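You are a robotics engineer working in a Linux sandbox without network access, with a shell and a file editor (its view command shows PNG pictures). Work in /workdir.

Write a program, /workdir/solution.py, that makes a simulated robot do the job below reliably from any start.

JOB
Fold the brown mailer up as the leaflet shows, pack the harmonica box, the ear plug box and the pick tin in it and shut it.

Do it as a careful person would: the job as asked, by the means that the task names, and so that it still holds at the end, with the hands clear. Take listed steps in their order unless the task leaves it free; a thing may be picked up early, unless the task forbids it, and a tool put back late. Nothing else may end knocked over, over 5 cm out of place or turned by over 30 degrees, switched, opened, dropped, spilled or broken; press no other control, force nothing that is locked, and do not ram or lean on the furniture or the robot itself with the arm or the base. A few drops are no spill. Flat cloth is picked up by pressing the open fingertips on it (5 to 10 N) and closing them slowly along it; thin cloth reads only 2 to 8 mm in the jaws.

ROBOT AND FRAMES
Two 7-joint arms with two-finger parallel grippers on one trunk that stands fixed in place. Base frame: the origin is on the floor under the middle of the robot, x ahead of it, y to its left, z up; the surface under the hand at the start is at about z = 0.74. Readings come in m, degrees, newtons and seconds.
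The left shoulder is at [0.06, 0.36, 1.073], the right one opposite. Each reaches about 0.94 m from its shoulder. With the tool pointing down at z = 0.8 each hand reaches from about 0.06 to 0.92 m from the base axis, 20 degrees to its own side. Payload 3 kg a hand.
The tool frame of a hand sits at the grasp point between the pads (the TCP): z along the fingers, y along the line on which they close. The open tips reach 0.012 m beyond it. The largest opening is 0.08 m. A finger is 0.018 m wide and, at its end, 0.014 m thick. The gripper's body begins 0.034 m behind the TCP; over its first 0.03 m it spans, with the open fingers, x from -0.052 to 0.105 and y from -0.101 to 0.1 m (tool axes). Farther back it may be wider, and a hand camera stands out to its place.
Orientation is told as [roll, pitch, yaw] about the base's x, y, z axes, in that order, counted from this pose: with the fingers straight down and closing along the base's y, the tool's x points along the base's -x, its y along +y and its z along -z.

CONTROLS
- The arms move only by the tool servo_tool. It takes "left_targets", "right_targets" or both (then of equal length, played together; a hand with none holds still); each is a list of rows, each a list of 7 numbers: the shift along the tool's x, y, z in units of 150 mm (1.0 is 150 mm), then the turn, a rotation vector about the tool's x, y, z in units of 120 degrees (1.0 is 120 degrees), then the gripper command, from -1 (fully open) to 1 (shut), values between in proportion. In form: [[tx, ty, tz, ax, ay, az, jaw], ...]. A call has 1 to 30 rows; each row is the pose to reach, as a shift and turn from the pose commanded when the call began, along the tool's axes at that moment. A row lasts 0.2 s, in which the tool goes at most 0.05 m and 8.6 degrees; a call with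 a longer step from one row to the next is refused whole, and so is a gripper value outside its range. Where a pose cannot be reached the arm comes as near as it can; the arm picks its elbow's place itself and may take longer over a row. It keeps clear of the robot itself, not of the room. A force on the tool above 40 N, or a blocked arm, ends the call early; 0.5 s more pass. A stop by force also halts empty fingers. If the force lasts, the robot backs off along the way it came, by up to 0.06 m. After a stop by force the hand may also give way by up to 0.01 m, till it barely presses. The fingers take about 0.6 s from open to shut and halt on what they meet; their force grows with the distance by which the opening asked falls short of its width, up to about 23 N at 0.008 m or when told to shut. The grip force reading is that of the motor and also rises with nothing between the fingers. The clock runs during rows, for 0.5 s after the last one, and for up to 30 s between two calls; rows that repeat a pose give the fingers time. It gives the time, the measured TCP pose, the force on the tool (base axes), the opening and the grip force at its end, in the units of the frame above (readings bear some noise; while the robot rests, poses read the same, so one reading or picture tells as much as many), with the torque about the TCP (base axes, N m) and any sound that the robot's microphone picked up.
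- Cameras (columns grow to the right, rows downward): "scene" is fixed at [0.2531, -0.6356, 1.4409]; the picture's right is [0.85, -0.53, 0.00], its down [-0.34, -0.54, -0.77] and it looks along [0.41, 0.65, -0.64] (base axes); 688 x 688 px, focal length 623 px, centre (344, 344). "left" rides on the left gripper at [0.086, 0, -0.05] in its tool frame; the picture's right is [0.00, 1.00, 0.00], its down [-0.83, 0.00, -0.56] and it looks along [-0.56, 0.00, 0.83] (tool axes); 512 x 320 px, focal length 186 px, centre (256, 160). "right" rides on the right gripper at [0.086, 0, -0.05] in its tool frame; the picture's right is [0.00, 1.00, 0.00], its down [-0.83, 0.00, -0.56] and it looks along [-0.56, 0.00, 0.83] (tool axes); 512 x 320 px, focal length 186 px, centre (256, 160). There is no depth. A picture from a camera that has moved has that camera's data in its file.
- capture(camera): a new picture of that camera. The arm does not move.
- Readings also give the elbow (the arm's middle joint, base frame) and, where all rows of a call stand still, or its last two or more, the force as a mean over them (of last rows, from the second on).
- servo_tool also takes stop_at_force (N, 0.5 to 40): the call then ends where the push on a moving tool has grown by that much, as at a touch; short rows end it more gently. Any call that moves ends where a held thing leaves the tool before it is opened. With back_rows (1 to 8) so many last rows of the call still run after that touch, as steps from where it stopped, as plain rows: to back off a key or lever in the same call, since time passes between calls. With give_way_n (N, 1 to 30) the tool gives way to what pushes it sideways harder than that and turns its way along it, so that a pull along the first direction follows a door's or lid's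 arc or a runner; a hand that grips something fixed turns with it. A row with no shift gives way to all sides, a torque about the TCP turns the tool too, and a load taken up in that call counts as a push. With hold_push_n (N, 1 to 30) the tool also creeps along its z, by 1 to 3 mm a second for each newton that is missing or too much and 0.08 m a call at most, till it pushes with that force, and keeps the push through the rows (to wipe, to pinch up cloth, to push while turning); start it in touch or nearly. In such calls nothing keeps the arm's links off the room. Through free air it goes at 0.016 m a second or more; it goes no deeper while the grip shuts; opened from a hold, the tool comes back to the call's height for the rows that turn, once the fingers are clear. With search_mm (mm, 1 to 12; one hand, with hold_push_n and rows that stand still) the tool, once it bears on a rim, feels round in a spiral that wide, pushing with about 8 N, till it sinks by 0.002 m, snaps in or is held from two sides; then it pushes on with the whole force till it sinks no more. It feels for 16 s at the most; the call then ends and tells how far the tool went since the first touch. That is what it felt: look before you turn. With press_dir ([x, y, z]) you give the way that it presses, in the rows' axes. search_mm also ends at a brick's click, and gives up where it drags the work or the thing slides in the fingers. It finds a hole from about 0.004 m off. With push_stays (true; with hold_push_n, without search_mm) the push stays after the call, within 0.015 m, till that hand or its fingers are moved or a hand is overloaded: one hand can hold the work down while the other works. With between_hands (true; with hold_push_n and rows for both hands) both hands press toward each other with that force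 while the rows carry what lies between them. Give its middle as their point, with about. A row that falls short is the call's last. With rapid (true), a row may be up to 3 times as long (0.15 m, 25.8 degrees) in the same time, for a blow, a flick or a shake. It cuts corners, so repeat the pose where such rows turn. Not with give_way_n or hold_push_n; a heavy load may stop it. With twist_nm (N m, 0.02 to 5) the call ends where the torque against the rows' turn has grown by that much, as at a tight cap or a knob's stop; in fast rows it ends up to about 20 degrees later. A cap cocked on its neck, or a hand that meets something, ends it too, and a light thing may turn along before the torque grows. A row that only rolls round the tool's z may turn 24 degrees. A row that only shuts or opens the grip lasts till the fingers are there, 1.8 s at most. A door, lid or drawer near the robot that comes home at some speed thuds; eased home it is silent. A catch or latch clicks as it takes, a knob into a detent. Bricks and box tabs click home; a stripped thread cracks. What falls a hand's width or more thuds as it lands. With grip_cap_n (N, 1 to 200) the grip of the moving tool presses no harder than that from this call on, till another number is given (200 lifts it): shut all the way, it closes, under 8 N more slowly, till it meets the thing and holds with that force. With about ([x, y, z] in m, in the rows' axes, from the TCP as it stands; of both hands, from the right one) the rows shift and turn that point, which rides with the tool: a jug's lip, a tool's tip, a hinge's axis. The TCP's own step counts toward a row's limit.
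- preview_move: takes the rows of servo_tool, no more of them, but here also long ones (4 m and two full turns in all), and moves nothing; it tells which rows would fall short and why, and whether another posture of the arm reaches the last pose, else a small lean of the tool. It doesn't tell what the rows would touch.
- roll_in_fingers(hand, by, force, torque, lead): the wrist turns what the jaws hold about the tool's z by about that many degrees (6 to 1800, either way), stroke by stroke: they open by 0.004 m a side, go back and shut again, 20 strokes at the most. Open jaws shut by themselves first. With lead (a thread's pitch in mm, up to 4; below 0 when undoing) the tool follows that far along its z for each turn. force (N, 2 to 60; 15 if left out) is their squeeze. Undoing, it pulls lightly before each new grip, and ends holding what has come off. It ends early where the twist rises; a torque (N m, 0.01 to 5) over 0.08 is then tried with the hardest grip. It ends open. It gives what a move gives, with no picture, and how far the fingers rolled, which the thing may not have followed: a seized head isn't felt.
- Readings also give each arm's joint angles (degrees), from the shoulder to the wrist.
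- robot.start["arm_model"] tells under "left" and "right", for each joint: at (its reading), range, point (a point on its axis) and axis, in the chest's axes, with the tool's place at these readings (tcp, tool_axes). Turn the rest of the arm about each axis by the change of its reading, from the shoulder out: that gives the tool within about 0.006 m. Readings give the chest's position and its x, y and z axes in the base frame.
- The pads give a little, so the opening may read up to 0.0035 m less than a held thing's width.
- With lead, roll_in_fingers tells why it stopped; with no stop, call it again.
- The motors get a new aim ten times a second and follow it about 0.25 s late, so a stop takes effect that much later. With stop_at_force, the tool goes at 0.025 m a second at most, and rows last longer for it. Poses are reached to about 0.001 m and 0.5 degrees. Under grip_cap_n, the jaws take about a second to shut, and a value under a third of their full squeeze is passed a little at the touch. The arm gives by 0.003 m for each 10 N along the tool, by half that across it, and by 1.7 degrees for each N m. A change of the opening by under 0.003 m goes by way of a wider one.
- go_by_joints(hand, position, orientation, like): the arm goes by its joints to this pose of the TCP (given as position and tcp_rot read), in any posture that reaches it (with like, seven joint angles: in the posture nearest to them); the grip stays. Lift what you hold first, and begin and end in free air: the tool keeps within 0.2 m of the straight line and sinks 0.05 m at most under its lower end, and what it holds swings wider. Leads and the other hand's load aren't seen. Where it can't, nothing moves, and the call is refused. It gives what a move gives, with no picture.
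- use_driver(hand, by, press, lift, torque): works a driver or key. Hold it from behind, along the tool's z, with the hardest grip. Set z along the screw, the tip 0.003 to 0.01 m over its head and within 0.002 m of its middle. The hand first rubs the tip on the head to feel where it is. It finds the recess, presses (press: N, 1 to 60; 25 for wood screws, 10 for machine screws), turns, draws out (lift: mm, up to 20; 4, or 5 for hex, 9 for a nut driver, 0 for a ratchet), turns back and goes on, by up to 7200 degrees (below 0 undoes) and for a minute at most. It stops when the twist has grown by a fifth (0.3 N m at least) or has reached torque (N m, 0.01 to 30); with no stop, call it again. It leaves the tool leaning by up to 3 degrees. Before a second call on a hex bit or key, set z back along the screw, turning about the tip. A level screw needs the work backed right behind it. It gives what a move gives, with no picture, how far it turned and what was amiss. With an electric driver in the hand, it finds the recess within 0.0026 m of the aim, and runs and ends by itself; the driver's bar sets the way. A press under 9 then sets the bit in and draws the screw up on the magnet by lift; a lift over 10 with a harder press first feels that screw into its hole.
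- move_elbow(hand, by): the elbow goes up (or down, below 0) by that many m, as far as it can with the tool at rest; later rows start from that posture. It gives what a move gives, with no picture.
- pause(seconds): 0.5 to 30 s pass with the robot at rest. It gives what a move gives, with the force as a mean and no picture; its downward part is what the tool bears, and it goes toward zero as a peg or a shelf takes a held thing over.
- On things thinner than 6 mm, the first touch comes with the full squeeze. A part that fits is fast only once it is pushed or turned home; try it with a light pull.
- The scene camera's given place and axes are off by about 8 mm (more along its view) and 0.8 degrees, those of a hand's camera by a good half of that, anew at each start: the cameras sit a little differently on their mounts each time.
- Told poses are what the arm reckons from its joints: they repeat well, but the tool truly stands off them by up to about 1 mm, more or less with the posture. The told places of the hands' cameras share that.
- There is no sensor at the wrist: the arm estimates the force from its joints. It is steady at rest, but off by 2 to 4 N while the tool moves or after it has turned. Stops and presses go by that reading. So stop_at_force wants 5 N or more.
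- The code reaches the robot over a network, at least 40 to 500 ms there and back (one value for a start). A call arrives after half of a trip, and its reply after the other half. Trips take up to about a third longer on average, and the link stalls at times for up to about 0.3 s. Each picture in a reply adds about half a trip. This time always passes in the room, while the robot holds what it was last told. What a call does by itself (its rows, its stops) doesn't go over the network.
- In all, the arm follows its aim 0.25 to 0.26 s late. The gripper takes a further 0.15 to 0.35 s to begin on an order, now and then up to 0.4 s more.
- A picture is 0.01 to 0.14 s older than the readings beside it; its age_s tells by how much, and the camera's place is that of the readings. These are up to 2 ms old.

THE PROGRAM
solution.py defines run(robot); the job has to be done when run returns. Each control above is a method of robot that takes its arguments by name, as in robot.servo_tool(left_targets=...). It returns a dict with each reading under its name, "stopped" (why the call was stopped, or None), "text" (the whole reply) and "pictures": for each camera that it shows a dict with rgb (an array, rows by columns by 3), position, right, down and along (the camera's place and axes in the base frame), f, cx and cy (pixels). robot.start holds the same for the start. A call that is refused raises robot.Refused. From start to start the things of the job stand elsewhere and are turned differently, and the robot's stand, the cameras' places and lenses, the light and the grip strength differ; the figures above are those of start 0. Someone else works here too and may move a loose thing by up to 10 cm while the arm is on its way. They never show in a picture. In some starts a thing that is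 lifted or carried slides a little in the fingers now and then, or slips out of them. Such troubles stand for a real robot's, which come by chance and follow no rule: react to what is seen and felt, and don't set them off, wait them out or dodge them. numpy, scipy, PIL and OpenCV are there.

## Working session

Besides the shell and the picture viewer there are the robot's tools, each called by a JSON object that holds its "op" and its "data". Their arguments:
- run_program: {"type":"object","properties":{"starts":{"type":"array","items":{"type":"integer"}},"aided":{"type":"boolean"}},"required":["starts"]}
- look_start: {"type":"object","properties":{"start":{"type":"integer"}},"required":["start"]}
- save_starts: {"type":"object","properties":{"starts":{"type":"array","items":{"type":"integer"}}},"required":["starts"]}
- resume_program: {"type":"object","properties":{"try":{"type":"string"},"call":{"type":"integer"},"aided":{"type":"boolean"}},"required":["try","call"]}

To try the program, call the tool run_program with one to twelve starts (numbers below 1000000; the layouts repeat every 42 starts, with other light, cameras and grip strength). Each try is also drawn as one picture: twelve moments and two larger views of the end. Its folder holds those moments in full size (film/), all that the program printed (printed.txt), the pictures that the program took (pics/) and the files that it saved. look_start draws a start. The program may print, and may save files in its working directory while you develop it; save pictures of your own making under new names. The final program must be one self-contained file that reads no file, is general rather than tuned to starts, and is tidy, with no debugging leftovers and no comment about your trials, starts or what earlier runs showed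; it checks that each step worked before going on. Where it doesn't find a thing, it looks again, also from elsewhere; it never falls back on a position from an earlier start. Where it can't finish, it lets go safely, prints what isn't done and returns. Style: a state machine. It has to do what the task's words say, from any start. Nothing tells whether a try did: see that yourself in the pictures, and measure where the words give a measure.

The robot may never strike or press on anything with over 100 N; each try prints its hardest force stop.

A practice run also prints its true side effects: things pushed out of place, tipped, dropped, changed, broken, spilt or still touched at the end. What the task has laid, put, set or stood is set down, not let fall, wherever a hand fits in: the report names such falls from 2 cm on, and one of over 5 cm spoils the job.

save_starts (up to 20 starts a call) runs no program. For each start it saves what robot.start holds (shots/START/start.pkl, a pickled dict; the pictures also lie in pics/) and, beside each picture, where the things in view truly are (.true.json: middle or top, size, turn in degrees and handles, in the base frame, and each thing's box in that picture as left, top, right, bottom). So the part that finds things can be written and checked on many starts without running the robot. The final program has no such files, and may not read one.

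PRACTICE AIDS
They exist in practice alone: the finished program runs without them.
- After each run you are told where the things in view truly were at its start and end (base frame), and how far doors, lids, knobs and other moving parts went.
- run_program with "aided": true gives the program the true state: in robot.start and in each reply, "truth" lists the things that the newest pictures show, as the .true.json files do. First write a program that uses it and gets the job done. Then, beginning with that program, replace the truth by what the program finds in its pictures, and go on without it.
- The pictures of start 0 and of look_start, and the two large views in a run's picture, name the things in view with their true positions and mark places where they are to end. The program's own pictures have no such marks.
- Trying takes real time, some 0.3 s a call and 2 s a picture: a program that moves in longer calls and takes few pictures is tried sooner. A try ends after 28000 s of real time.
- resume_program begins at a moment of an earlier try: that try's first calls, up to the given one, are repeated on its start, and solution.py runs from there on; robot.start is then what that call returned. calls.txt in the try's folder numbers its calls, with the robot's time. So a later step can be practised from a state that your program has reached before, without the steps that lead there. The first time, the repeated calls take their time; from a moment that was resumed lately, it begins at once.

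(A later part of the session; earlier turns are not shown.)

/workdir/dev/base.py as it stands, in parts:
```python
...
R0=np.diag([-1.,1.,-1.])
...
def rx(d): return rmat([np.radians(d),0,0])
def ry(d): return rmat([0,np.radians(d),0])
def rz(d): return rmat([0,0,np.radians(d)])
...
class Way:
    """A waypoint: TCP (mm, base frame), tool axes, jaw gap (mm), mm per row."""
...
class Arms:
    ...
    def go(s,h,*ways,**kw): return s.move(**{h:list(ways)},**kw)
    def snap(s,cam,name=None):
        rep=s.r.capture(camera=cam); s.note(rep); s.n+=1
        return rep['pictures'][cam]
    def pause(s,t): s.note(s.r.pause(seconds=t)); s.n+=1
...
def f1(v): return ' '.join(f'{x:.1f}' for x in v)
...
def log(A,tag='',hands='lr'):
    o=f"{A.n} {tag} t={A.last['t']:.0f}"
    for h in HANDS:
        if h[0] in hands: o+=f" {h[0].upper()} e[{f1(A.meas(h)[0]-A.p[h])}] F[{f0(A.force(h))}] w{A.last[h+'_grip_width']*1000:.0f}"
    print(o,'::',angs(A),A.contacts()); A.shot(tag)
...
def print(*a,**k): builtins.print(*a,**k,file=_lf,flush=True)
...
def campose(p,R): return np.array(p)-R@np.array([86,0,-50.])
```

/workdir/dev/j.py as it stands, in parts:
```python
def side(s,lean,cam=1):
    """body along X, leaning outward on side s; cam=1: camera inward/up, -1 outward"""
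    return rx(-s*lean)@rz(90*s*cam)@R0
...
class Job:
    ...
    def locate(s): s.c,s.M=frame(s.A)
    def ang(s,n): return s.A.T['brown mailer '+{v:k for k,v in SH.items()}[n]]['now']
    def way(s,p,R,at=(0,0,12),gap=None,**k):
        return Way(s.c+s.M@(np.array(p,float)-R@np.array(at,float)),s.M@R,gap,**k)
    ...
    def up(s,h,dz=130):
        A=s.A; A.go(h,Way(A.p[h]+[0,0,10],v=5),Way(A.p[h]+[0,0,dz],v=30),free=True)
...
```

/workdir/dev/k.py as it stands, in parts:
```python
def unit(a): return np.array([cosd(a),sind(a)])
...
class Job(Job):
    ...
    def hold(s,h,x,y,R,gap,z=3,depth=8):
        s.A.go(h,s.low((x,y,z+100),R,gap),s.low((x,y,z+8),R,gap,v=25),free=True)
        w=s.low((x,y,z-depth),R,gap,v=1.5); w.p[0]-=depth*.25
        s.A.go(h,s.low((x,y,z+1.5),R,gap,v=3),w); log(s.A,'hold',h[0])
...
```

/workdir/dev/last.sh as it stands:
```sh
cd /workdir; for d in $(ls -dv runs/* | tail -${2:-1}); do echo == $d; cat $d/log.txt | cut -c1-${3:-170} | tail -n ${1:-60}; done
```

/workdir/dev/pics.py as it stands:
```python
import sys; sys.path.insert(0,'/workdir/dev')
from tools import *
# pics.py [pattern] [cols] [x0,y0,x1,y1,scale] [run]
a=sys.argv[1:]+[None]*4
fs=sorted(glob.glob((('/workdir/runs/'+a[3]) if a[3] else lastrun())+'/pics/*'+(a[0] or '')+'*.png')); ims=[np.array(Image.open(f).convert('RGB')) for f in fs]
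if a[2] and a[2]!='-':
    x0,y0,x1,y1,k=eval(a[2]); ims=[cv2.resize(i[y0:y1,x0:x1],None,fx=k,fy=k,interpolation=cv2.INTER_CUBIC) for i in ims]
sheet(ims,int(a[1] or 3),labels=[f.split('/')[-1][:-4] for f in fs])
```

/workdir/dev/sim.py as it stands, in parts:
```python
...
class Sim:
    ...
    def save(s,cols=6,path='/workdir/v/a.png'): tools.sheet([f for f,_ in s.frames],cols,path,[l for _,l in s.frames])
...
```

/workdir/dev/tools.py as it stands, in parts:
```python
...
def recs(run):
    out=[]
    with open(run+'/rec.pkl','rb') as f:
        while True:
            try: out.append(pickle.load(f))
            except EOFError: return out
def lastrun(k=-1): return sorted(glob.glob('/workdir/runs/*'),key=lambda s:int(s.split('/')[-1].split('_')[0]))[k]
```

```bash
cd /workdir; dev/last.sh 60 1 190
```

```text
== runs/041_start7
1 z41 g15 tab 61.6 3.3 t=101 L e[-0.1 -0.6 -1.3] F[-3 -4 2] w19 :: FW=89 LFE=89 LO=89 LT=92 LI=73 | 623 136 742 y-1 t1 
2 z44 g12 tab 66.2 3.2 t=103 L e[0.1 -0.4 -1.0] F[-2 -4 0] w17 :: FW=89 LFE=89 LO=89 LT=83 LI=85 RO=2 | 623 138 744 y0 t2 
3 z47 g9 tab 75.2 3.0 t=104 L e[0.4 0.0 -1.2] F[-3 -5 0] w12 :: FW=89 LFE=89 RBE=2 LO=90 LT=71 LI=104 RO=2 | 623 138 745 y-1 t2 
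4 z50 g6 tab 81.8 3.0 t=106 L e[0.7 0.4 -1.6] F[-0 -2 -4] w10 :: FW=88 LFE=90 RBE=2 LO=90 LT=68 LI=112 RO=3 | 623 138 746 y0 t3 
5 z53 g0 tab 81.8 3.1 t=107 L e[0.4 0.6 -2.4] F[-1 -2 -4] w10 :: FW=88 LFE=90 RBE=3 LO=90 LT=67 LI=113 RO=3 | 623 139 747 y0 t3 
6 z50 g0 tab 81.8 3.0 t=109 L e[0.6 1.0 -0.9] F[-2 -1 -0] w9 :: FW=88 LFE=90 RBE=3 LO=90 LT=67 LI=113 RO=3 | 623 139 746 y0 t3 
7 z47 g0 tab 81.9 2.9 t=111 L e[0.7 0.8 0.3] F[-3 -1 -0] w9 :: FW=89 LFE=90 RBE=2 LO=90 LT=68 LI=112 RO=2 | 623 138 745 y0 t2 
8 z44 g0 tab 81.9 2.9 t=112 L e[0.8 0.6 1.2] F[-2 -1 2] w9 :: FW=89 LFE=90 RBE=2 LO=90 LT=69 LI=111 RO=2 | 623 137 744 y0 t2 
9 z41 g0 tab 81.8 2.8 t=114 L e[0.6 0.8 1.1] F[-2 -0 3] w9 :: FW=89 LFE=90 LO=90 LT=70 LI=110 | 623 137 742 y0 t1 
10 z38 g0 tab 81.8 2.7 t=115 L e[0.5 0.6 2.3] F[-4 -0 6] w9 :: FW=89 LFE=90 LO=90 LT=70 LI=110 | 623 136 741 y0 t0 
11 open t=117 L e[0.3 0.5 2.5] F[-2 -1 2] w30 :: FW=89 LFE=90 LO=90 LT=70 LI=109 | 623 136 742 y0 t0 
12 up t=119 L e[-0.0 0.2 0.1] F[-2 -3 3] w30 :: FW=89 LFE=90 LO=90 LT=70 LI=109 | 623 136 742 y0 t0 
RESYNC right -0.9 -0.8 -4.9 2 -2 -1
14 free t=123 L e[0.5 -0.1 -0.0] F[-2 -2 5] w30 R e[0.0 0.0 0.0] F[2 -2 -1] w50 :: FW=89 LFE=90 LO=90 LT=70 LI=109 | 623 136 742 y0 t0 
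```

```bash
cd /workdir; python3 - <<'E'
import sys; sys.path.insert(0,'dev')
from tools import *
R=recs(lastrun())
print(R[10][2]['text']); print(set(k for n,_,r in R for k in r))
print([t for t in R[-1][2]['truth'] if 'inner' in t['name']])
E
cat runs/041_start7/printed.txt | head; python3 - <<'E'
from PIL import Image
im=Image.open('/workdir/runs/041_start7/film.png'); im.crop((0,600,1280,1000)).save('/workdir/v/a.png')
E
```

```text
t: 115.1
left_position: [0.6065, 0.2211, 0.7923]
left_tcp_rot: [0.1, 0.2, -0.2]
left_wrist_force: [-4.2, -0.3, 6.0]
left_moment: [0.18, -0.36, -0.12]
left_grip_width: 0.0092
left_grasp_force: 24.1
left_joint angles: [18.1, 30.2, -3.5, 123.1, 3.9, 27.0, 11.4]
left_elbow: [0.2799, 0.293, 1.305]
right_position: [0.5716, 0.0676, 0.7998]
right_tcp_rot: [-0.6, -21.9, 90.0]
right_wrist_force: [3.9, 0.2, 4.7]
right_moment: [-0.18, 0.05, -0.11]
right_grip_width: 0.0028
right_grasp_force: 23.7
right_joint angles: [17.3, 42.0, 22.0, 109.2, 11.0, 18.6, -67.5]
right_elbow: [0.307, -0.251, 1.2559]
left joints allow a turn about the tool's z of: [260.0, -140.0]
chest position: [-0.0003, -0.0001, 1.0729]
chest axes: [[1.0, 0.0, 0.0002], [0.0, 1.0, 0.0], [-0.0002, 0.0, 1.0]]
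{'right_position', 'text', 'right_grasp_force', 'chest axes', 'right_grip_width', 'left_position', 'left_wrist_force', 'left_grip_width', 'left_grasp_force', 'right_tcp_rot', 'left_mean force', 't', 'truth', 'right_mean force', 'left_tcp_rot', "left joints allow a turn about the tool's z of", 'right_moment', 'right_joint angles', 'left_elbow', 'stopped', 'right_elbow', 'chest position', 'right_wrist_force', "right joints allow a turn about the tool's z of", 'left_joint angles', 'arm_model', 'left_moment'}
[{'name': 'brown mailer left inner wall', 'centre': [0.623, 0.217, 0.781], 'handles': [[0.623, 0.216, 0.753]], 'moves': 'turns', 'axis': [1.0, 0.0, 0.0], 'pivot': [0.623, 0.218, 0.817], 'now': 109.3, 'shut_open': [90.0, 0.0]}]
```

```bash
cd /workdir; tail -20 runs/041_start7/calls.txt | cut -c1-80 | tail -5; cat > dev/e22.py <<'E'
def run(robot,shot=None):
    J=Job(robot); A=J.A; s=J; h='left'; sd=1; x=0
    def tab():
        a,b,c=s.ang('LO'),s.ang('LT'),s.ang('LI'); return f1(np.array([88.2,1.5])+73.1*unit(a)+6.8*unit(a+b)+74.2*unit(a+b+c))
    P=lambda y,z,**k:s.way((x,y,z),R0,gap=0,**k)
    A.go('right',s.way((-60,-200,200),side(-1,0,-1)))
    A.go(h,P(76,120),P(76,84,v=15),free=True)
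    for z in (78,76,74,72,70,68,66):
        A.go(h,P(76,z,v=1.5)); log(A,f'z{z} tab {tab()}',h[0])
    s.up(h,60); log(A,f'up {tab()}',h[0])
    Rv=rx(10)@rz(90)@R0
    A.go('right',Way(campose(J.c+J.M@[10,-40,110],Rv),Rv,80),free=True); A.snap('right')
E
cat dev/base.py dev/j.py dev/k.py dev/e22.py > solution.py
```

```text
53 115.1 s servo_tool
54 117.2 s servo_tool
55 119.0 s servo_tool
56 121.4 s servo_tool
57 123.2 s servo_tool
```

{"op": "resume_program", "data": {"try": "041_start7", "call": 57, "aided": true}}

```text
start 7: the program ran to its end; ended at 138 s after 11 calls; force stops 1, the hardest at 47 N; side effects: none; picture: runs/042_start7/film.png
truly, at the start (base frame, m): brown mailer middle [0.61, 0.136, 0.741], turned -91.0 degrees; harmonica box middle [0.559, -0.185, 0.751], turned -11.0 degrees; brown mailer inside top [0.614, 0.136, 0.743], turned -91.0 degrees; ear plug box middle [0.47, -0.102, 0.749], turned 80.0 degrees; pick tin middle [0.672, -0.17, 0.748], turned -82.0 degrees; brown mailer left front ear middle [0.527, 0.243, 0.741], turned to -0.0 degrees (shut 90.0, open 0.0); folded blue baby shirt middle [0.595, -0.345, 0.77], turned -89.0 degrees; brown mailer left outer wall middle [0.612, 0.261, 0.741], turned to -0.0 degrees (shut 90.0, open 0.0); brown mailer front wall middle [0.525, 0.137, 0.741], turned to -0.0 degrees (shut 90.0, open 0.0); brown mailer left wall top middle [0.612, 0.301, 0.741], turned to 0.0 degrees (shut 90.0, open 0.0); folded grey baby shirt middle [0.603, -0.342, 0.75], turned -91.0 degrees; mailer leaflet middle [0.825, -0.285, 0.873], turned -89.0 degrees; brown mailer left inner wall middle [0.612, 0.34, 0.741], turned to 0.0 degrees (shut 90.0, open 0.0); brown mailer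 left back ear middle [0.695, 0.242, 0.741], turned to 0.0 degrees (shut 90.0, open 0.0); brown mailer back wall middle [0.696, 0.135, 0.741], turned to -0.0 degrees (shut 90.0, open 0.0); brown mailer right inner wall middle [0.609, -0.068, 0.741], turned to 0.0 degrees (shut 90.0, open 0.0)
truly, at the end (base frame, m): brown mailer middle [0.623, 0.135, 0.742], turned -90.0 degrees; harmonica box middle [0.559, -0.185, 0.751], turned -11.0 degrees; brown mailer inside top [0.627, 0.135, 0.743], turned -90.0 degrees; ear plug box middle [0.47, -0.102, 0.749], turned 80.0 degrees; pick tin middle [0.672, -0.17, 0.748], turned -82.0 degrees; brown mailer left wall top middle [0.623, 0.221, 0.816], turned to 69.7 degrees (shut 90.0, open 0.0); brown mailer left inner wall middle [0.623, 0.217, 0.781], turned to 108.9 degrees (shut 90.0, open 0.0); brown mailer left outer wall middle [0.623, 0.224, 0.778], turned to 89.8 degrees (shut 90.0, open 0.0); brown mailer left front ear middle [0.589, 0.221, 0.78], turned to 89.4 degrees (shut 90.0, open 0.0); brown mailer front wall middle [0.567, 0.136, 0.777], turned to 78.4 degrees (shut 90.0, open 0.0); brown mailer right front ear middle [0.566, 0.029, 0.776], turned to 0.0 degrees (shut 90.0, open 0.0); brown mailer right outer wall middle [0.622, 0.01, 0.742], turned to 0.5 degrees (shut 90.0, open 0.0); brown mailer left back ear middle [0.707, 0.241, 0.742], turned to 0.4 degrees (shut 90.0, open 0.0); brown mailer back wall middle [0.709, 0.135, 0.742], turned to -0.0 degrees (shut 90.0, open 0.0); brown mailer right back ear middle [0.706, 0.028, 0.742], turned to 1.4 degrees (shut 90.0, open 0.0); brown mailer right wall top middle [0.622, -0.029, 0.742], turned to 0.2 degrees (shut 90.0, open 0.0)
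truly, parts that move: brown mailer left front ear turns from 90 (shut) to 0 (open) degrees: -0 at the start, -0 to 90.5 on the way, 89.4 at the end; brown mailer left outer wall turns from 90 (shut) to 0 (open) degrees: -0 at the start, -0 to 90.1 on the way, 89.8 at the end; brown mailer front wall turns from 90 (shut) to 0 (open) degrees: -0 at the start, -0 to 89.7 on the way, 78.4 at the end; brown mailer left wall top turns from 90 (shut) to 0 (open) degrees: 0 at the start, 0 to 98.9 on the way, 69.7 at the end; brown mailer left inner wall turns from 90 (shut) to 0 (open) degrees: 0 at the start, 0 to 113.2 on the way, 108.9 at the end; brown mailer left back ear turns from 90 (shut) to 0 (open) degrees: 0 at the start, 0 to 0.5 on the way, 0.4 at the end; brown mailer back wall turns from 90 (shut) to 0 (open) degrees: -0 at the start, -0.1 to 0.1 on the way, -0 at the end; brown mailer right inner wall turns from 90 (shut) to 0 (open) degrees: 0 at the start, 0 to 0 on the way, -0 at the end
```

```bash
cd /workdir; dev/last.sh 60 1 190
```

```text
== runs/042_start7
3 z78 tab 80.1 2.8 t=128 L e[0.4 0.4 0.0] F[-1 -1 5] w0 :: FW=89 LFE=90 LO=90 LT=70 LI=109 | 623 136 742 y0 t0 
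4 z76 tab 80.3 2.8 t=129 L e[0.2 0.1 1.7] F[-2 -1 8] w0 :: FW=78 LFE=89 LO=90 LT=70 LI=109 | 623 136 741 y0 t0 
5 z74 tab 80.1 2.8 t=130 L e[0.3 0.1 3.2] F[-3 -1 10] w0 :: FW=78 LFE=89 LO=90 LT=70 LI=109 | 623 136 741 y0 t0 
6 z72 tab 80.1 2.8 t=131 L e[0.4 0.4 4.4] F[-5 -0 14] w0 :: FW=78 LFE=89 LO=90 LT=70 LI=109 | 623 135 741 y0 t0 
7 z70 tab 80.1 2.8 t=132 L e[0.6 0.3 6.3] F[-4 2 16] w0 :: FW=78 LFE=90 LO=90 LT=70 LI=109 | 623 135 741 y0 t0 
8 z68 tab 80.1 2.8 t=133 L e[0.8 -0.1 7.8] F[-6 2 19] w0 :: FW=78 LFE=90 LO=90 LT=70 LI=109 | 623 135 741 y0 t0 
9 z66 tab 80.0 2.8 t=134 L e[0.9 -0.3 9.6] F[-6 2 20] w0 :: FW=78 LFE=90 LO=90 LT=69 LI=109 | 623 135 741 y0 t0 
10 up 80.0 2.8 t=135 L e[0.2 -0.0 -0.5] F[0 -3 3] w0 :: FW=78 LFE=89 LO=90 LT=70 LI=109 | 623 135 742 y0 t0 
NOTE 11 ['right hand OOR: row 6 (row 6: the arm would meet the other arm; short by 0.012 m and 0.0 degrees)', 'stopped in row 7 (right hand):  47 N ']
```

```bash
cd /workdir; cat > dev/e22.py <<'E'
def run(robot,shot=None):
    J=Job(robot); A=J.A; s=J; h='left'; sd=1; x=0
    def tab():
        a,b,c=s.ang('LO'),s.ang('LT'),s.ang('LI'); return f1(np.array([88.2,1.5])+73.1*unit(a)+6.8*unit(a+b)+74.2*unit(a+b+c))
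    def G(y,z,g,**k): return s.way((x,sd*y,z),R0,at=(0,sd*max(g,9)/2,12),gap=g,**k)
    def look():
        A.go(h,s.way((0,250,200),R0))
        Rv=rx(10)@rz(90)@R0
        A.go('right',Way(campose(J.c+J.M@[30,-40,160],Rv),Rv,80),Way(campose(J.c+J.M@[60,-85,70],Rv),Rv,80),free=True); A.snap('right')
        A.go('right',s.way((30,-60,150),Rv),s.way((-60,-250,200),side(-1,0,-1)))
    look()
    A.go(h,G(100,120,30),G(100,40,30,v=15),G(89.7,38,0,rows=4),free=True); log(A,f'pinch {tab()}',h[0])
    for z in (35,32,29,26,23,21):
        A.go(h,G(89.7,z,0,v=1.5)); log(A,f'z{z} tab {tab()}',h[0])
    for g in (8,10,12,14,10,0):
        A.go(h,G(89.7,21,g,rows=3)); log(A,f'g{g} tab {tab()}',h[0])
    A.go(h,G(89.7,36,0,v=3),G(100,36,30,rows=3)); s.up(h,100); log(A,f'up {tab()}',h[0]); look()
E
cat dev/base.py dev/j.py dev/k.py dev/e22.py > solution.py
```

```text
(no output)
```

{"op": "resume_program", "data": {"try": "041_start7", "call": 57, "aided": true}}

```text
start 7: the program ran to its end; ended at 165 s after 23 calls; force stops 0; side effects: none; picture: runs/043_start7/film.png
truly, at the start (base frame, m): brown mailer middle [0.61, 0.136, 0.741], turned -91.0 degrees; harmonica box middle [0.559, -0.185, 0.751], turned -11.0 degrees; brown mailer inside top [0.614, 0.136, 0.743], turned -91.0 degrees; ear plug box middle [0.47, -0.102, 0.749], turned 80.0 degrees; pick tin middle [0.672, -0.17, 0.748], turned -82.0 degrees; brown mailer left front ear middle [0.527, 0.243, 0.741], turned to -0.0 degrees (shut 90.0, open 0.0); folded blue baby shirt middle [0.595, -0.345, 0.77], turned -89.0 degrees; brown mailer left outer wall middle [0.612, 0.261, 0.741], turned to -0.0 degrees (shut 90.0, open 0.0); brown mailer front wall middle [0.525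, 0.137, 0.741], turned to -0.0 degrees (shut 90.0, open 0.0); brown mailer left wall top middle [0.612, 0.301, 0.741], turned to 0.0 degrees (shut 90.0, open 0.0); folded grey baby shirt middle [0.603, -0.342, 0.75], turned -91.0 degrees; mailer leaflet middle [0.825, -0.285, 0.873], turned -89.0 degrees; brown mailer left inner wall middle [0.612, 0.34, 0.741], turned to 0.0 degrees (shut 90.0, open 0.0); brown mailer left back ear middle [0.695, 0.242, 0.741], turned to 0.0 degrees (shut 90.0, open 0.0); brown mailer back wall middle [0.696, 0.135, 0.741], turned to -0.0 degrees (shut 90.0, open 0.0); brown mailer right inner wall middle [0.609, -0.068, 0.741], turned to 0.0 degrees (shut 90.0, open 0.0)
truly, at the end (base frame, m): brown mailer middle [0.62, 0.135, 0.742], turned -90.0 degrees; harmonica box middle [0.559, -0.185, 0.751], turned -11.0 degrees; brown mailer inside top [0.624, 0.135, 0.743], turned -90.0 degrees; ear plug box middle [0.47, -0.102, 0.749], turned 80.0 degrees; pick tin middle [0.672, -0.17, 0.748], turned -82.0 degrees; brown mailer left wall top middle [0.621, 0.221, 0.815], turned to 92.1 degrees (shut 90.0, open 0.0); brown mailer right inner wall middle [0.619, -0.068, 0.742], turned to -0.3 degrees (shut 90.0, open 0.0); brown mailer right front ear middle [0.567, 0.029, 0.777], turned to 0.0 degrees (shut 90.0, open 0.0); brown mailer right wall top middle [0.619, -0.03, 0.742], turned to -0.2 degrees (shut 90.0, open 0.0); brown mailer left outer wall middle [0.621, 0.224, 0.778], turned to 89.6 degrees (shut 90.0, open 0.0); brown mailer left front ear middle [0.59, 0.221, 0.779], turned to 89.4 degrees (shut 90.0, open 0.0); brown mailer left inner wall middle [0.621, 0.217, 0.779], turned to 87.3 degrees (shut 90.0, open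 0.0); brown mailer right outer wall middle [0.62, 0.01, 0.742], turned to 0.5 degrees (shut 90.0, open 0.0); brown mailer left back ear middle [0.705, 0.241, 0.742], turned to 1.4 degrees (shut 90.0, open 0.0); brown mailer right back ear middle [0.704, 0.028, 0.742], turned to 1.2 degrees (shut 90.0, open 0.0); folded blue baby shirt middle [0.595, -0.345, 0.77], turned -89.0 degrees
truly, parts that move: brown mailer left front ear turns from 90 (shut) to 0 (open) degrees: -0 at the start, -0 to 89.8 on the way, 89.4 at the end; brown mailer left outer wall turns from 90 (shut) to 0 (open) degrees: -0 at the start, -0 to 90.3 on the way, 89.6 at the end; brown mailer front wall turns from 90 (shut) to 0 (open) degrees: -0 at the start, -0 to 88.8 on the way, 84.5 at the end; brown mailer left wall top turns from 90 (shut) to 0 (open) degrees: 0 at the start, 0 to 94.5 on the way, 92.1 at the end; brown mailer left inner wall turns from 90 (shut) to 0 (open) degrees: 0 at the start, 0 to 110.2 on the way, 87.3 at the end; brown mailer left back ear turns from 90 (shut) to 0 (open) degrees: 0 at the start, 0 to 1.6 on the way, 1.4 at the end; brown mailer back wall turns from 90 (shut) to 0 (open) degrees: -0 at the start, -0 to 0.1 on the way, 0.1 at the end; brown mailer right inner wall turns from 90 (shut) to 0 (open) degrees: 0 at the start, -0.3 to 0 on the way, -0.3 at the end
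```

```bash
cd /workdir; dev/last.sh 60 1 190; ls runs/043*/pics; python3 dev/pics.py '[1-9]*_right' 1 0,0,512,320,2
```

```text
== runs/043_start7
5 pinch 81.9 2.7 t=135 L e[0.4 0.0 0.6] F[-2 -2 6] w9 :: FW=85 LFE=90 LO=90 LT=70 LI=110 | 624 136 742 y0 t0 
6 z35 tab 81.9 2.7 t=136 L e[1.2 0.3 4.8] F[-3 -1 15] w9 :: FW=85 LFE=90 LO=90 LT=70 LI=110 | 624 136 741 y0 t0 
7 z32 tab 81.8 2.7 t=137 L e[1.2 0.1 7.7] F[-6 0 22] w9 :: FW=85 LFE=90 LO=90 LT=70 LI=110 | 624 136 741 y0 t0 
8 z29 tab 81.9 1.7 t=138 L e[1.1 0.1 9.6] F[-7 -0 26] w10 :: FW=85 LFE=90 LO=90 LT=79 LI=101 | 624 136 741 y0 t0 
NOTE 9 ['heard: click']
9 z26 tab 82.0 1.2 t=139 L e[1.2 -0.2 12.1] F[-6 1 32] w10 :: FW=85 LFE=90 LO=90 LT=83 LI=98 | 624 136 741 y0 t0 
10 z23 tab 81.9 -0.1 t=140 L e[1.6 -0.5 13.4] F[-7 0 32] w10 :: FW=85 LFE=90 LO=90 LT=94 LI=86 | 624 135 741 y0 t0 
11 z21 tab 81.9 -0.1 t=141 L e[2.1 -0.5 13.3] F[-7 1 33] w10 :: FW=85 LFE=90 LO=90 LT=94 LI=86 | 624 135 741 y0 t0 
12 g8 tab 81.8 -0.1 t=143 L e[2.7 -0.2 13.2] F[-2 -2 2] w10 :: FW=85 LFE=89 LO=90 LT=94 LI=86 | 625 135 742 y0 t0 
13 g10 tab 80.9 -0.0 t=145 L e[1.9 -0.8 8.3] F[-3 -2 20] w10 :: FW=85 LFE=90 LO=90 LT=94 LI=86 | 624 134 741 y0 t0 
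14 g12 tab 80.6 -0.0 t=147 L e[2.1 -0.6 8.2] F[-2 -2 21] w12 :: FW=85 LFE=90 LO=90 LT=93 LI=86 | 624 134 741 y0 t0 
15 g14 tab 80.8 0.0 t=150 L e[2.2 -0.3 8.2] F[-3 -2 20] w14 :: FW=85 LFE=90 LO=90 LT=93 LI=86 | 624 135 741 y0 t0 
16 g10 tab 80.6 0.1 t=151 L e[2.0 -0.5 8.4] F[-2 -1 21] w11 :: FW=84 LFE=89 LO=90 LT=93 LI=86 | 624 135 743 y0 t1 
17 g0 tab 81.9 0.0 t=153 L e[2.3 -0.0 8.3] F[-1 -1 21] w10 :: FW=84 LFE=89 LBE=2 LO=90 LT=93 LI=87 | 624 134 743 y0 t1 
19 up 80.6 0.2 t=157 L e[-0.5 0.0 -0.8] F[-2 -2 4] w30 :: FW=84 LFE=89 LO=90 LT=92 LI=87 | 620 135 742 y0 t0 
082_right.json
082_right.png
105_right.json
105_right.png
```

View /workdir/v/a.png

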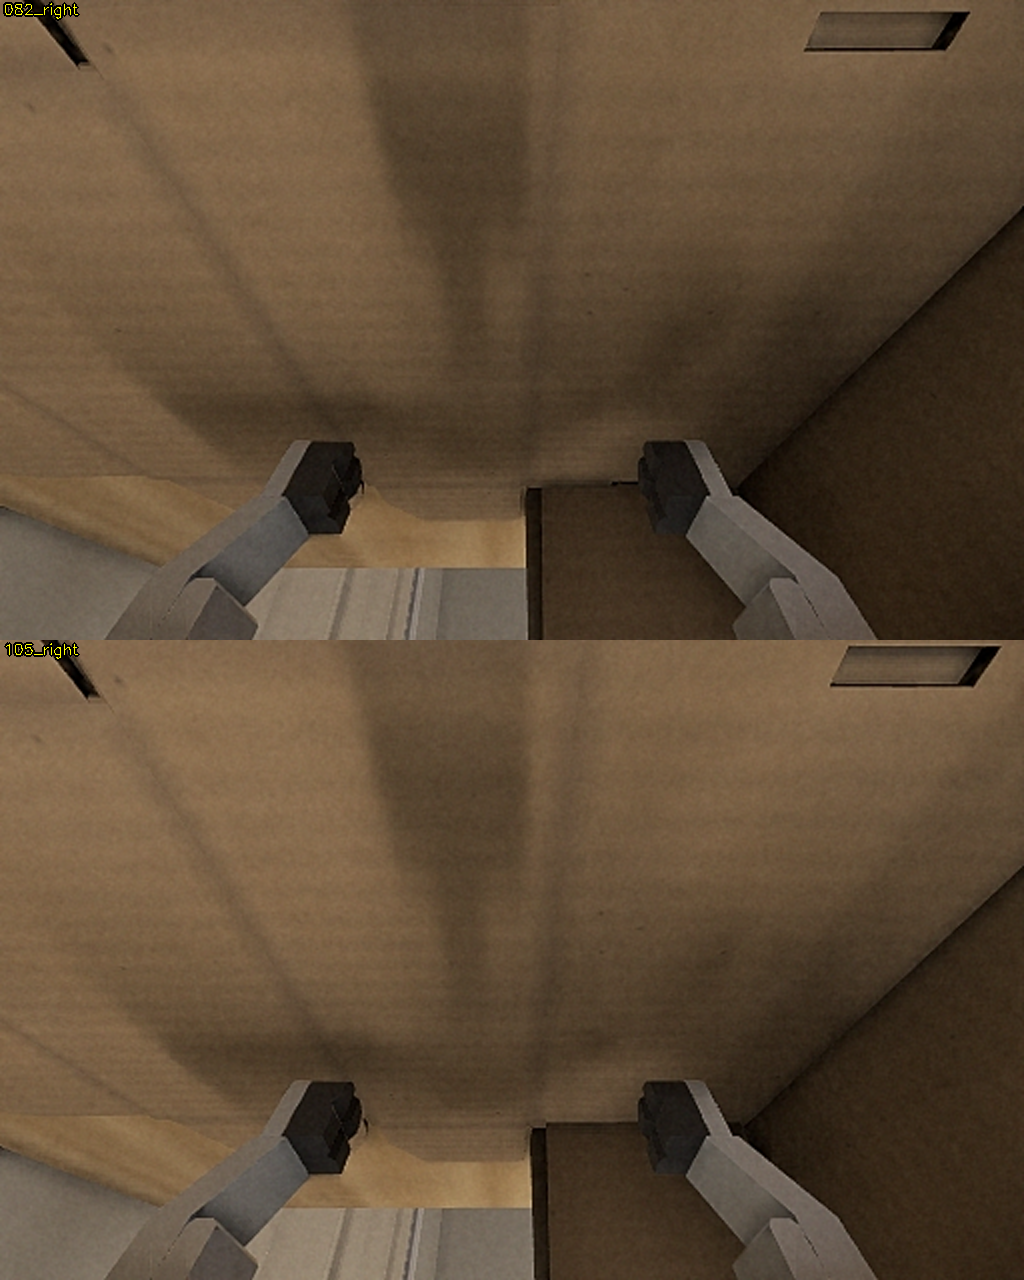

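```bash
cd /workdir
cat > dev/e22.py <<'E'
def run(robot,shot=None):
    J=Job(robot); A=J.A; s=J; h='right'
    Rd=ry(30)@R0
    A.go('left',Way(campose(J.c+J.M@[-80,60,200],Rd),Rd),free=True); A.snap('left'); J.locate()
    A.go('left',s.way((80,80,200),rz(-90)@R0))
    s.hold('left',90,40,ry(20)@rz(-179)@R0,50); s.locate()
    R=side(-1,22,-1)
    P=lambda x,z=60,**k:s.way((x,-75,z),R,gap=0,**k)
    A.go(h,P(-25,140),P(-25,v=15),free=True)
    for x in (-40,-44,-48,-52,-56,-60,-66,-72): A.go(h,P(x,v=2)); log(A,f'x{x}','r')
    A.go(h,P(-40,v=10),P(-40,120)); log(A,'free','r')
    A.go(h,P(-130,120),P(-130,55,v=15),free=True); s.locate()
    for x in (-92,-86,-80,-76,-72,-68,-64,-60,-56): A.go(h,P(x,55,v=3)); log(A,f'x{x}','r')
    A.go(h,P(-100,v=10),P(-100,120)); log(A,'free','r'); A.pause(30); log(A,'30s','r')
E
cat dev/base.py dev/j.py dev/k.py dev/e22.py > solution.py
```

```text
(no output)
```

{"op": "resume_program", "data": {"try": "043_start7", "call": 80, "aided": true}}

```text
start 7: the program ran to its end; ended at 236 s after 27 calls; force stops 0; side effects: mailer back is still touched; picture: runs/044_start7/film.png
truly, at the start (base frame, m): brown mailer middle [0.61, 0.136, 0.741], turned -91.0 degrees; harmonica box middle [0.559, -0.185, 0.751], turned -11.0 degrees; brown mailer inside top [0.614, 0.136, 0.743], turned -91.0 degrees; ear plug box middle [0.47, -0.102, 0.749], turned 80.0 degrees; pick tin middle [0.672, -0.17, 0.748], turned -82.0 degrees; brown mailer left front ear middle [0.527, 0.243, 0.741], turned to -0.0 degrees (shut 90.0, open 0.0); folded blue baby shirt middle [0.595, -0.345, 0.77], turned -89.0 degrees; brown mailer left outer wall middle [0.612, 0.261, 0.741], turned to -0.0 degrees (shut 90.0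, open 0.0); brown mailer front wall middle [0.525, 0.137, 0.741], turned to -0.0 degrees (shut 90.0, open 0.0); brown mailer left wall top middle [0.612, 0.301, 0.741], turned to 0.0 degrees (shut 90.0, open 0.0); folded grey baby shirt middle [0.603, -0.342, 0.75], turned -91.0 degrees; mailer leaflet middle [0.825, -0.285, 0.873], turned -89.0 degrees; brown mailer left inner wall middle [0.612, 0.34, 0.741], turned to 0.0 degrees (shut 90.0, open 0.0); brown mailer left back ear middle [0.695, 0.242, 0.741], turned to 0.0 degrees (shut 90.0, open 0.0); brown mailer back wall middle [0.696, 0.135, 0.741], turned to -0.0 degrees (shut 90.0, open 0.0); brown mailer right inner wall middle [0.609, -0.068, 0.741], turned to 0.0 degrees (shut 90.0, open 0.0)
truly, at the end (base frame, m): brown mailer middle [0.613, 0.137, 0.742], turned -94.0 degrees; harmonica box middle [0.559, -0.185, 0.751], turned -11.0 degrees; ear plug box middle [0.47, -0.102, 0.749], turned 80.0 degrees; pick tin middle [0.672, -0.17, 0.748], turned -82.0 degrees; brown mailer back wall middle [0.698, 0.131, 0.741], turned to 0.4 degrees (shut 90.0, open 0.0); brown mailer left back ear middle [0.704, 0.237, 0.742], turned to 1.3 degrees (shut 90.0, open 0.0); brown mailer lid middle [0.782, 0.125, 0.742], turned to 0.6 degrees (shut 90.0, open 0.0); brown mailer left lid wing middle [0.788, 0.229, 0.742], turned to 1.2 degrees (shut 90.0, open 0.0); brown mailer left inner wall middle [0.619, 0.218, 0.78], turned to 96.8 degrees (shut 90.0, open 0.0); brown mailer left outer wall middle [0.619, 0.225, 0.779], turned to 89.7 degrees (shut 90.0, open 0.0); brown mailer right front ear middle [0.558, 0.034, 0.777], turned to 1.3 degrees (shut 90.0, open 0.0); brown mailer left wall top middle [0.619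, 0.222, 0.815], turned to 82.6 degrees (shut 90.0, open 0.0); brown mailer front wall middle [0.564, 0.14, 0.778], turned to 90.0 degrees (shut 90.0, open 0.0); brown mailer left front ear middle [0.591, 0.223, 0.777], turned to 89.4 degrees (shut 90.0, open 0.0); brown mailer right back ear middle [0.689, 0.025, 0.742], turned to 1.1 degrees (shut 90.0, open 0.0); brown mailer tuck flap middle [0.862, 0.12, 0.743], turned to 0.3 degrees (shut 90.0, open 0.0)
truly, parts that move: brown mailer left front ear turns from 90 (shut) to 0 (open) degrees: -0 at the start, -0 to 89.8 on the way, 89.4 at the end; brown mailer left outer wall turns from 90 (shut) to 0 (open) degrees: -0 at the start, -0 to 90.3 on the way, 89.7 at the end; brown mailer front wall turns from 90 (shut) to 0 (open) degrees: -0 at the start, -0 to 91.1 on the way, 90 at the end; brown mailer left wall top turns from 90 (shut) to 0 (open) degrees: 0 at the start, 0 to 94.5 on the way, 82.6 at the end; brown mailer left inner wall turns from 90 (shut) to 0 (open) degrees: 0 at the start, 0 to 110.2 on the way, 96.8 at the end; brown mailer left back ear turns from 90 (shut) to 0 (open) degrees: 0 at the start, 0 to 1.6 on the way, 1.3 at the end; brown mailer back wall turns from 90 (shut) to 0 (open) degrees: -0 at the start, -4.4 to 0.5 on the way, 0.4 at the end; brown mailer right inner wall turns from 90 (shut) to 0 (open) degrees: 0 at the start, -0.3 to 0 on the way, -0.3 at the end
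```

```bash
cd /workdir; dev/last.sh 60 1 190
```

```text
== runs/044_start7
5 hold t=176 L e[2.1 0.1 7.7] F[-6 -4 20] w50 :: FW=84 LFE=89 LO=90 LT=92 LI=87 | 621 135 742 y0 t0 
7 x-40 t=182 R e[-0.0 -0.7 0.1] F[2 -1 0] w0 :: FW=84 LO=90 LT=92 LI=87 | 621 135 742 y0 t0 
8 x-44 t=183 R e[1.8 -0.6 0.4] F[7 -1 -2] w0 :: FW=83 LO=90 LT=92 LI=87 | 621 135 742 y0 t0 
9 x-48 t=184 R e[2.6 -0.1 -0.1] F[10 0 -3] w0 :: FW=82 LO=90 LT=91 LI=89 | 619 135 742 y-1 t0 
10 x-52 t=185 R e[3.7 0.0 -0.0] F[13 3 -3] w0 :: FW=82 LO=90 LT=89 LI=90 | 618 135 742 y-2 t0 
11 x-56 t=186 R e[4.4 0.5 0.1] F[15 4 -5] w0 :: FW=81 LO=90 LT=88 LI=92 | 617 135 742 y-2 t0 
12 x-60 t=187 R e[4.7 0.8 -0.1] F[16 4 -5] w0 :: FW=81 BW=-2 LO=90 LT=86 LI=93 | 615 135 742 y-3 t1 
13 x-66 t=188 R e[4.6 0.7 1.1] F[16 5 -4] w0 :: FW=80 BW=-3 LID=2 LO=90 LT=84 LI=95 | 611 135 743 y-4 t1 
14 x-72 t=190 R e[4.8 1.6 1.0] F[16 6 -3] w0 :: FW=79 BW=-4 LID=3 LO=90 LT=83 LI=96 | 608 135 743 y-5 t2 
15 free t=191 R e[-0.0 -1.1 0.1] F[2 -2 -1] w0 :: FW=79 LFE=89 LO=90 LT=82 LI=97 | 610 136 742 y-5 t0 
17 x-92 t=196 R e[0.5 -0.8 0.1] F[1 -1 0] w0 :: FW=80 LO=90 LT=82 LI=97 | 610 136 742 y-5 t0 
18 x-86 t=197 R e[0.3 -0.4 -0.3] F[3 -1 -1] w0 :: FW=80 LO=90 LT=82 LI=97 | 610 136 742 y-5 t0 
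19 x-80 t=198 R e[0.3 -0.5 0.8] F[2 -2 1] w0 :: FW=80 LO=90 LT=82 LI=97 | 610 136 742 y-5 t0 
20 x-76 t=199 R e[-0.9 -0.5 0.7] F[-4 -3 3] w0 :: FW=80 LO=90 LT=82 LI=97 | 611 137 742 y-5 t0 
21 x-72 t=200 R e[-0.7 -0.5 1.0] F[-1 -2 2] w0 :: FW=82 LO=90 LT=82 LI=97 | 612 137 741 y-4 t0 
22 x-68 t=201 R e[-0.1 -0.4 1.5] F[-1 -2 2] w0 :: FW=86 LO=90 LT=82 LI=97 | 612 137 741 y-4 t0 
23 x-64 t=202 R e[-0.0 -0.1 0.9] F[0 -2 4] w0 :: FW=89 RFE=2 LO=90 LT=82 LI=97 | 612 137 741 y-4 t0 
24 x-60 t=203 R e[-1.7 -0.4 0.9] F[-3 -3 5] w0 :: FW=91 RFE=3 LO=90 LT=83 LI=97 | 612 137 741 y-4 t0 
25 x-56 t=204 R e[-3.2 -0.8 1.6] F[-8 -5 6] w0 :: FW=91 RFE=3 LO=90 LT=83 LI=97 | 613 136 742 y-4 t1 
26 free t=206 R e[0.3 -0.7 0.3] F[3 -2 -0] w0 :: FW=91 LFE=89 LO=90 LT=83 LI=97 | 613 137 742 y-4 t0 
27 30s t=236 R e[0.3 -0.7 -0.0] F[2 -2 -0] w0 :: FW=90 LFE=89 LO=90 LT=83 LI=97 | 613 137 742 y-4 t0 
```

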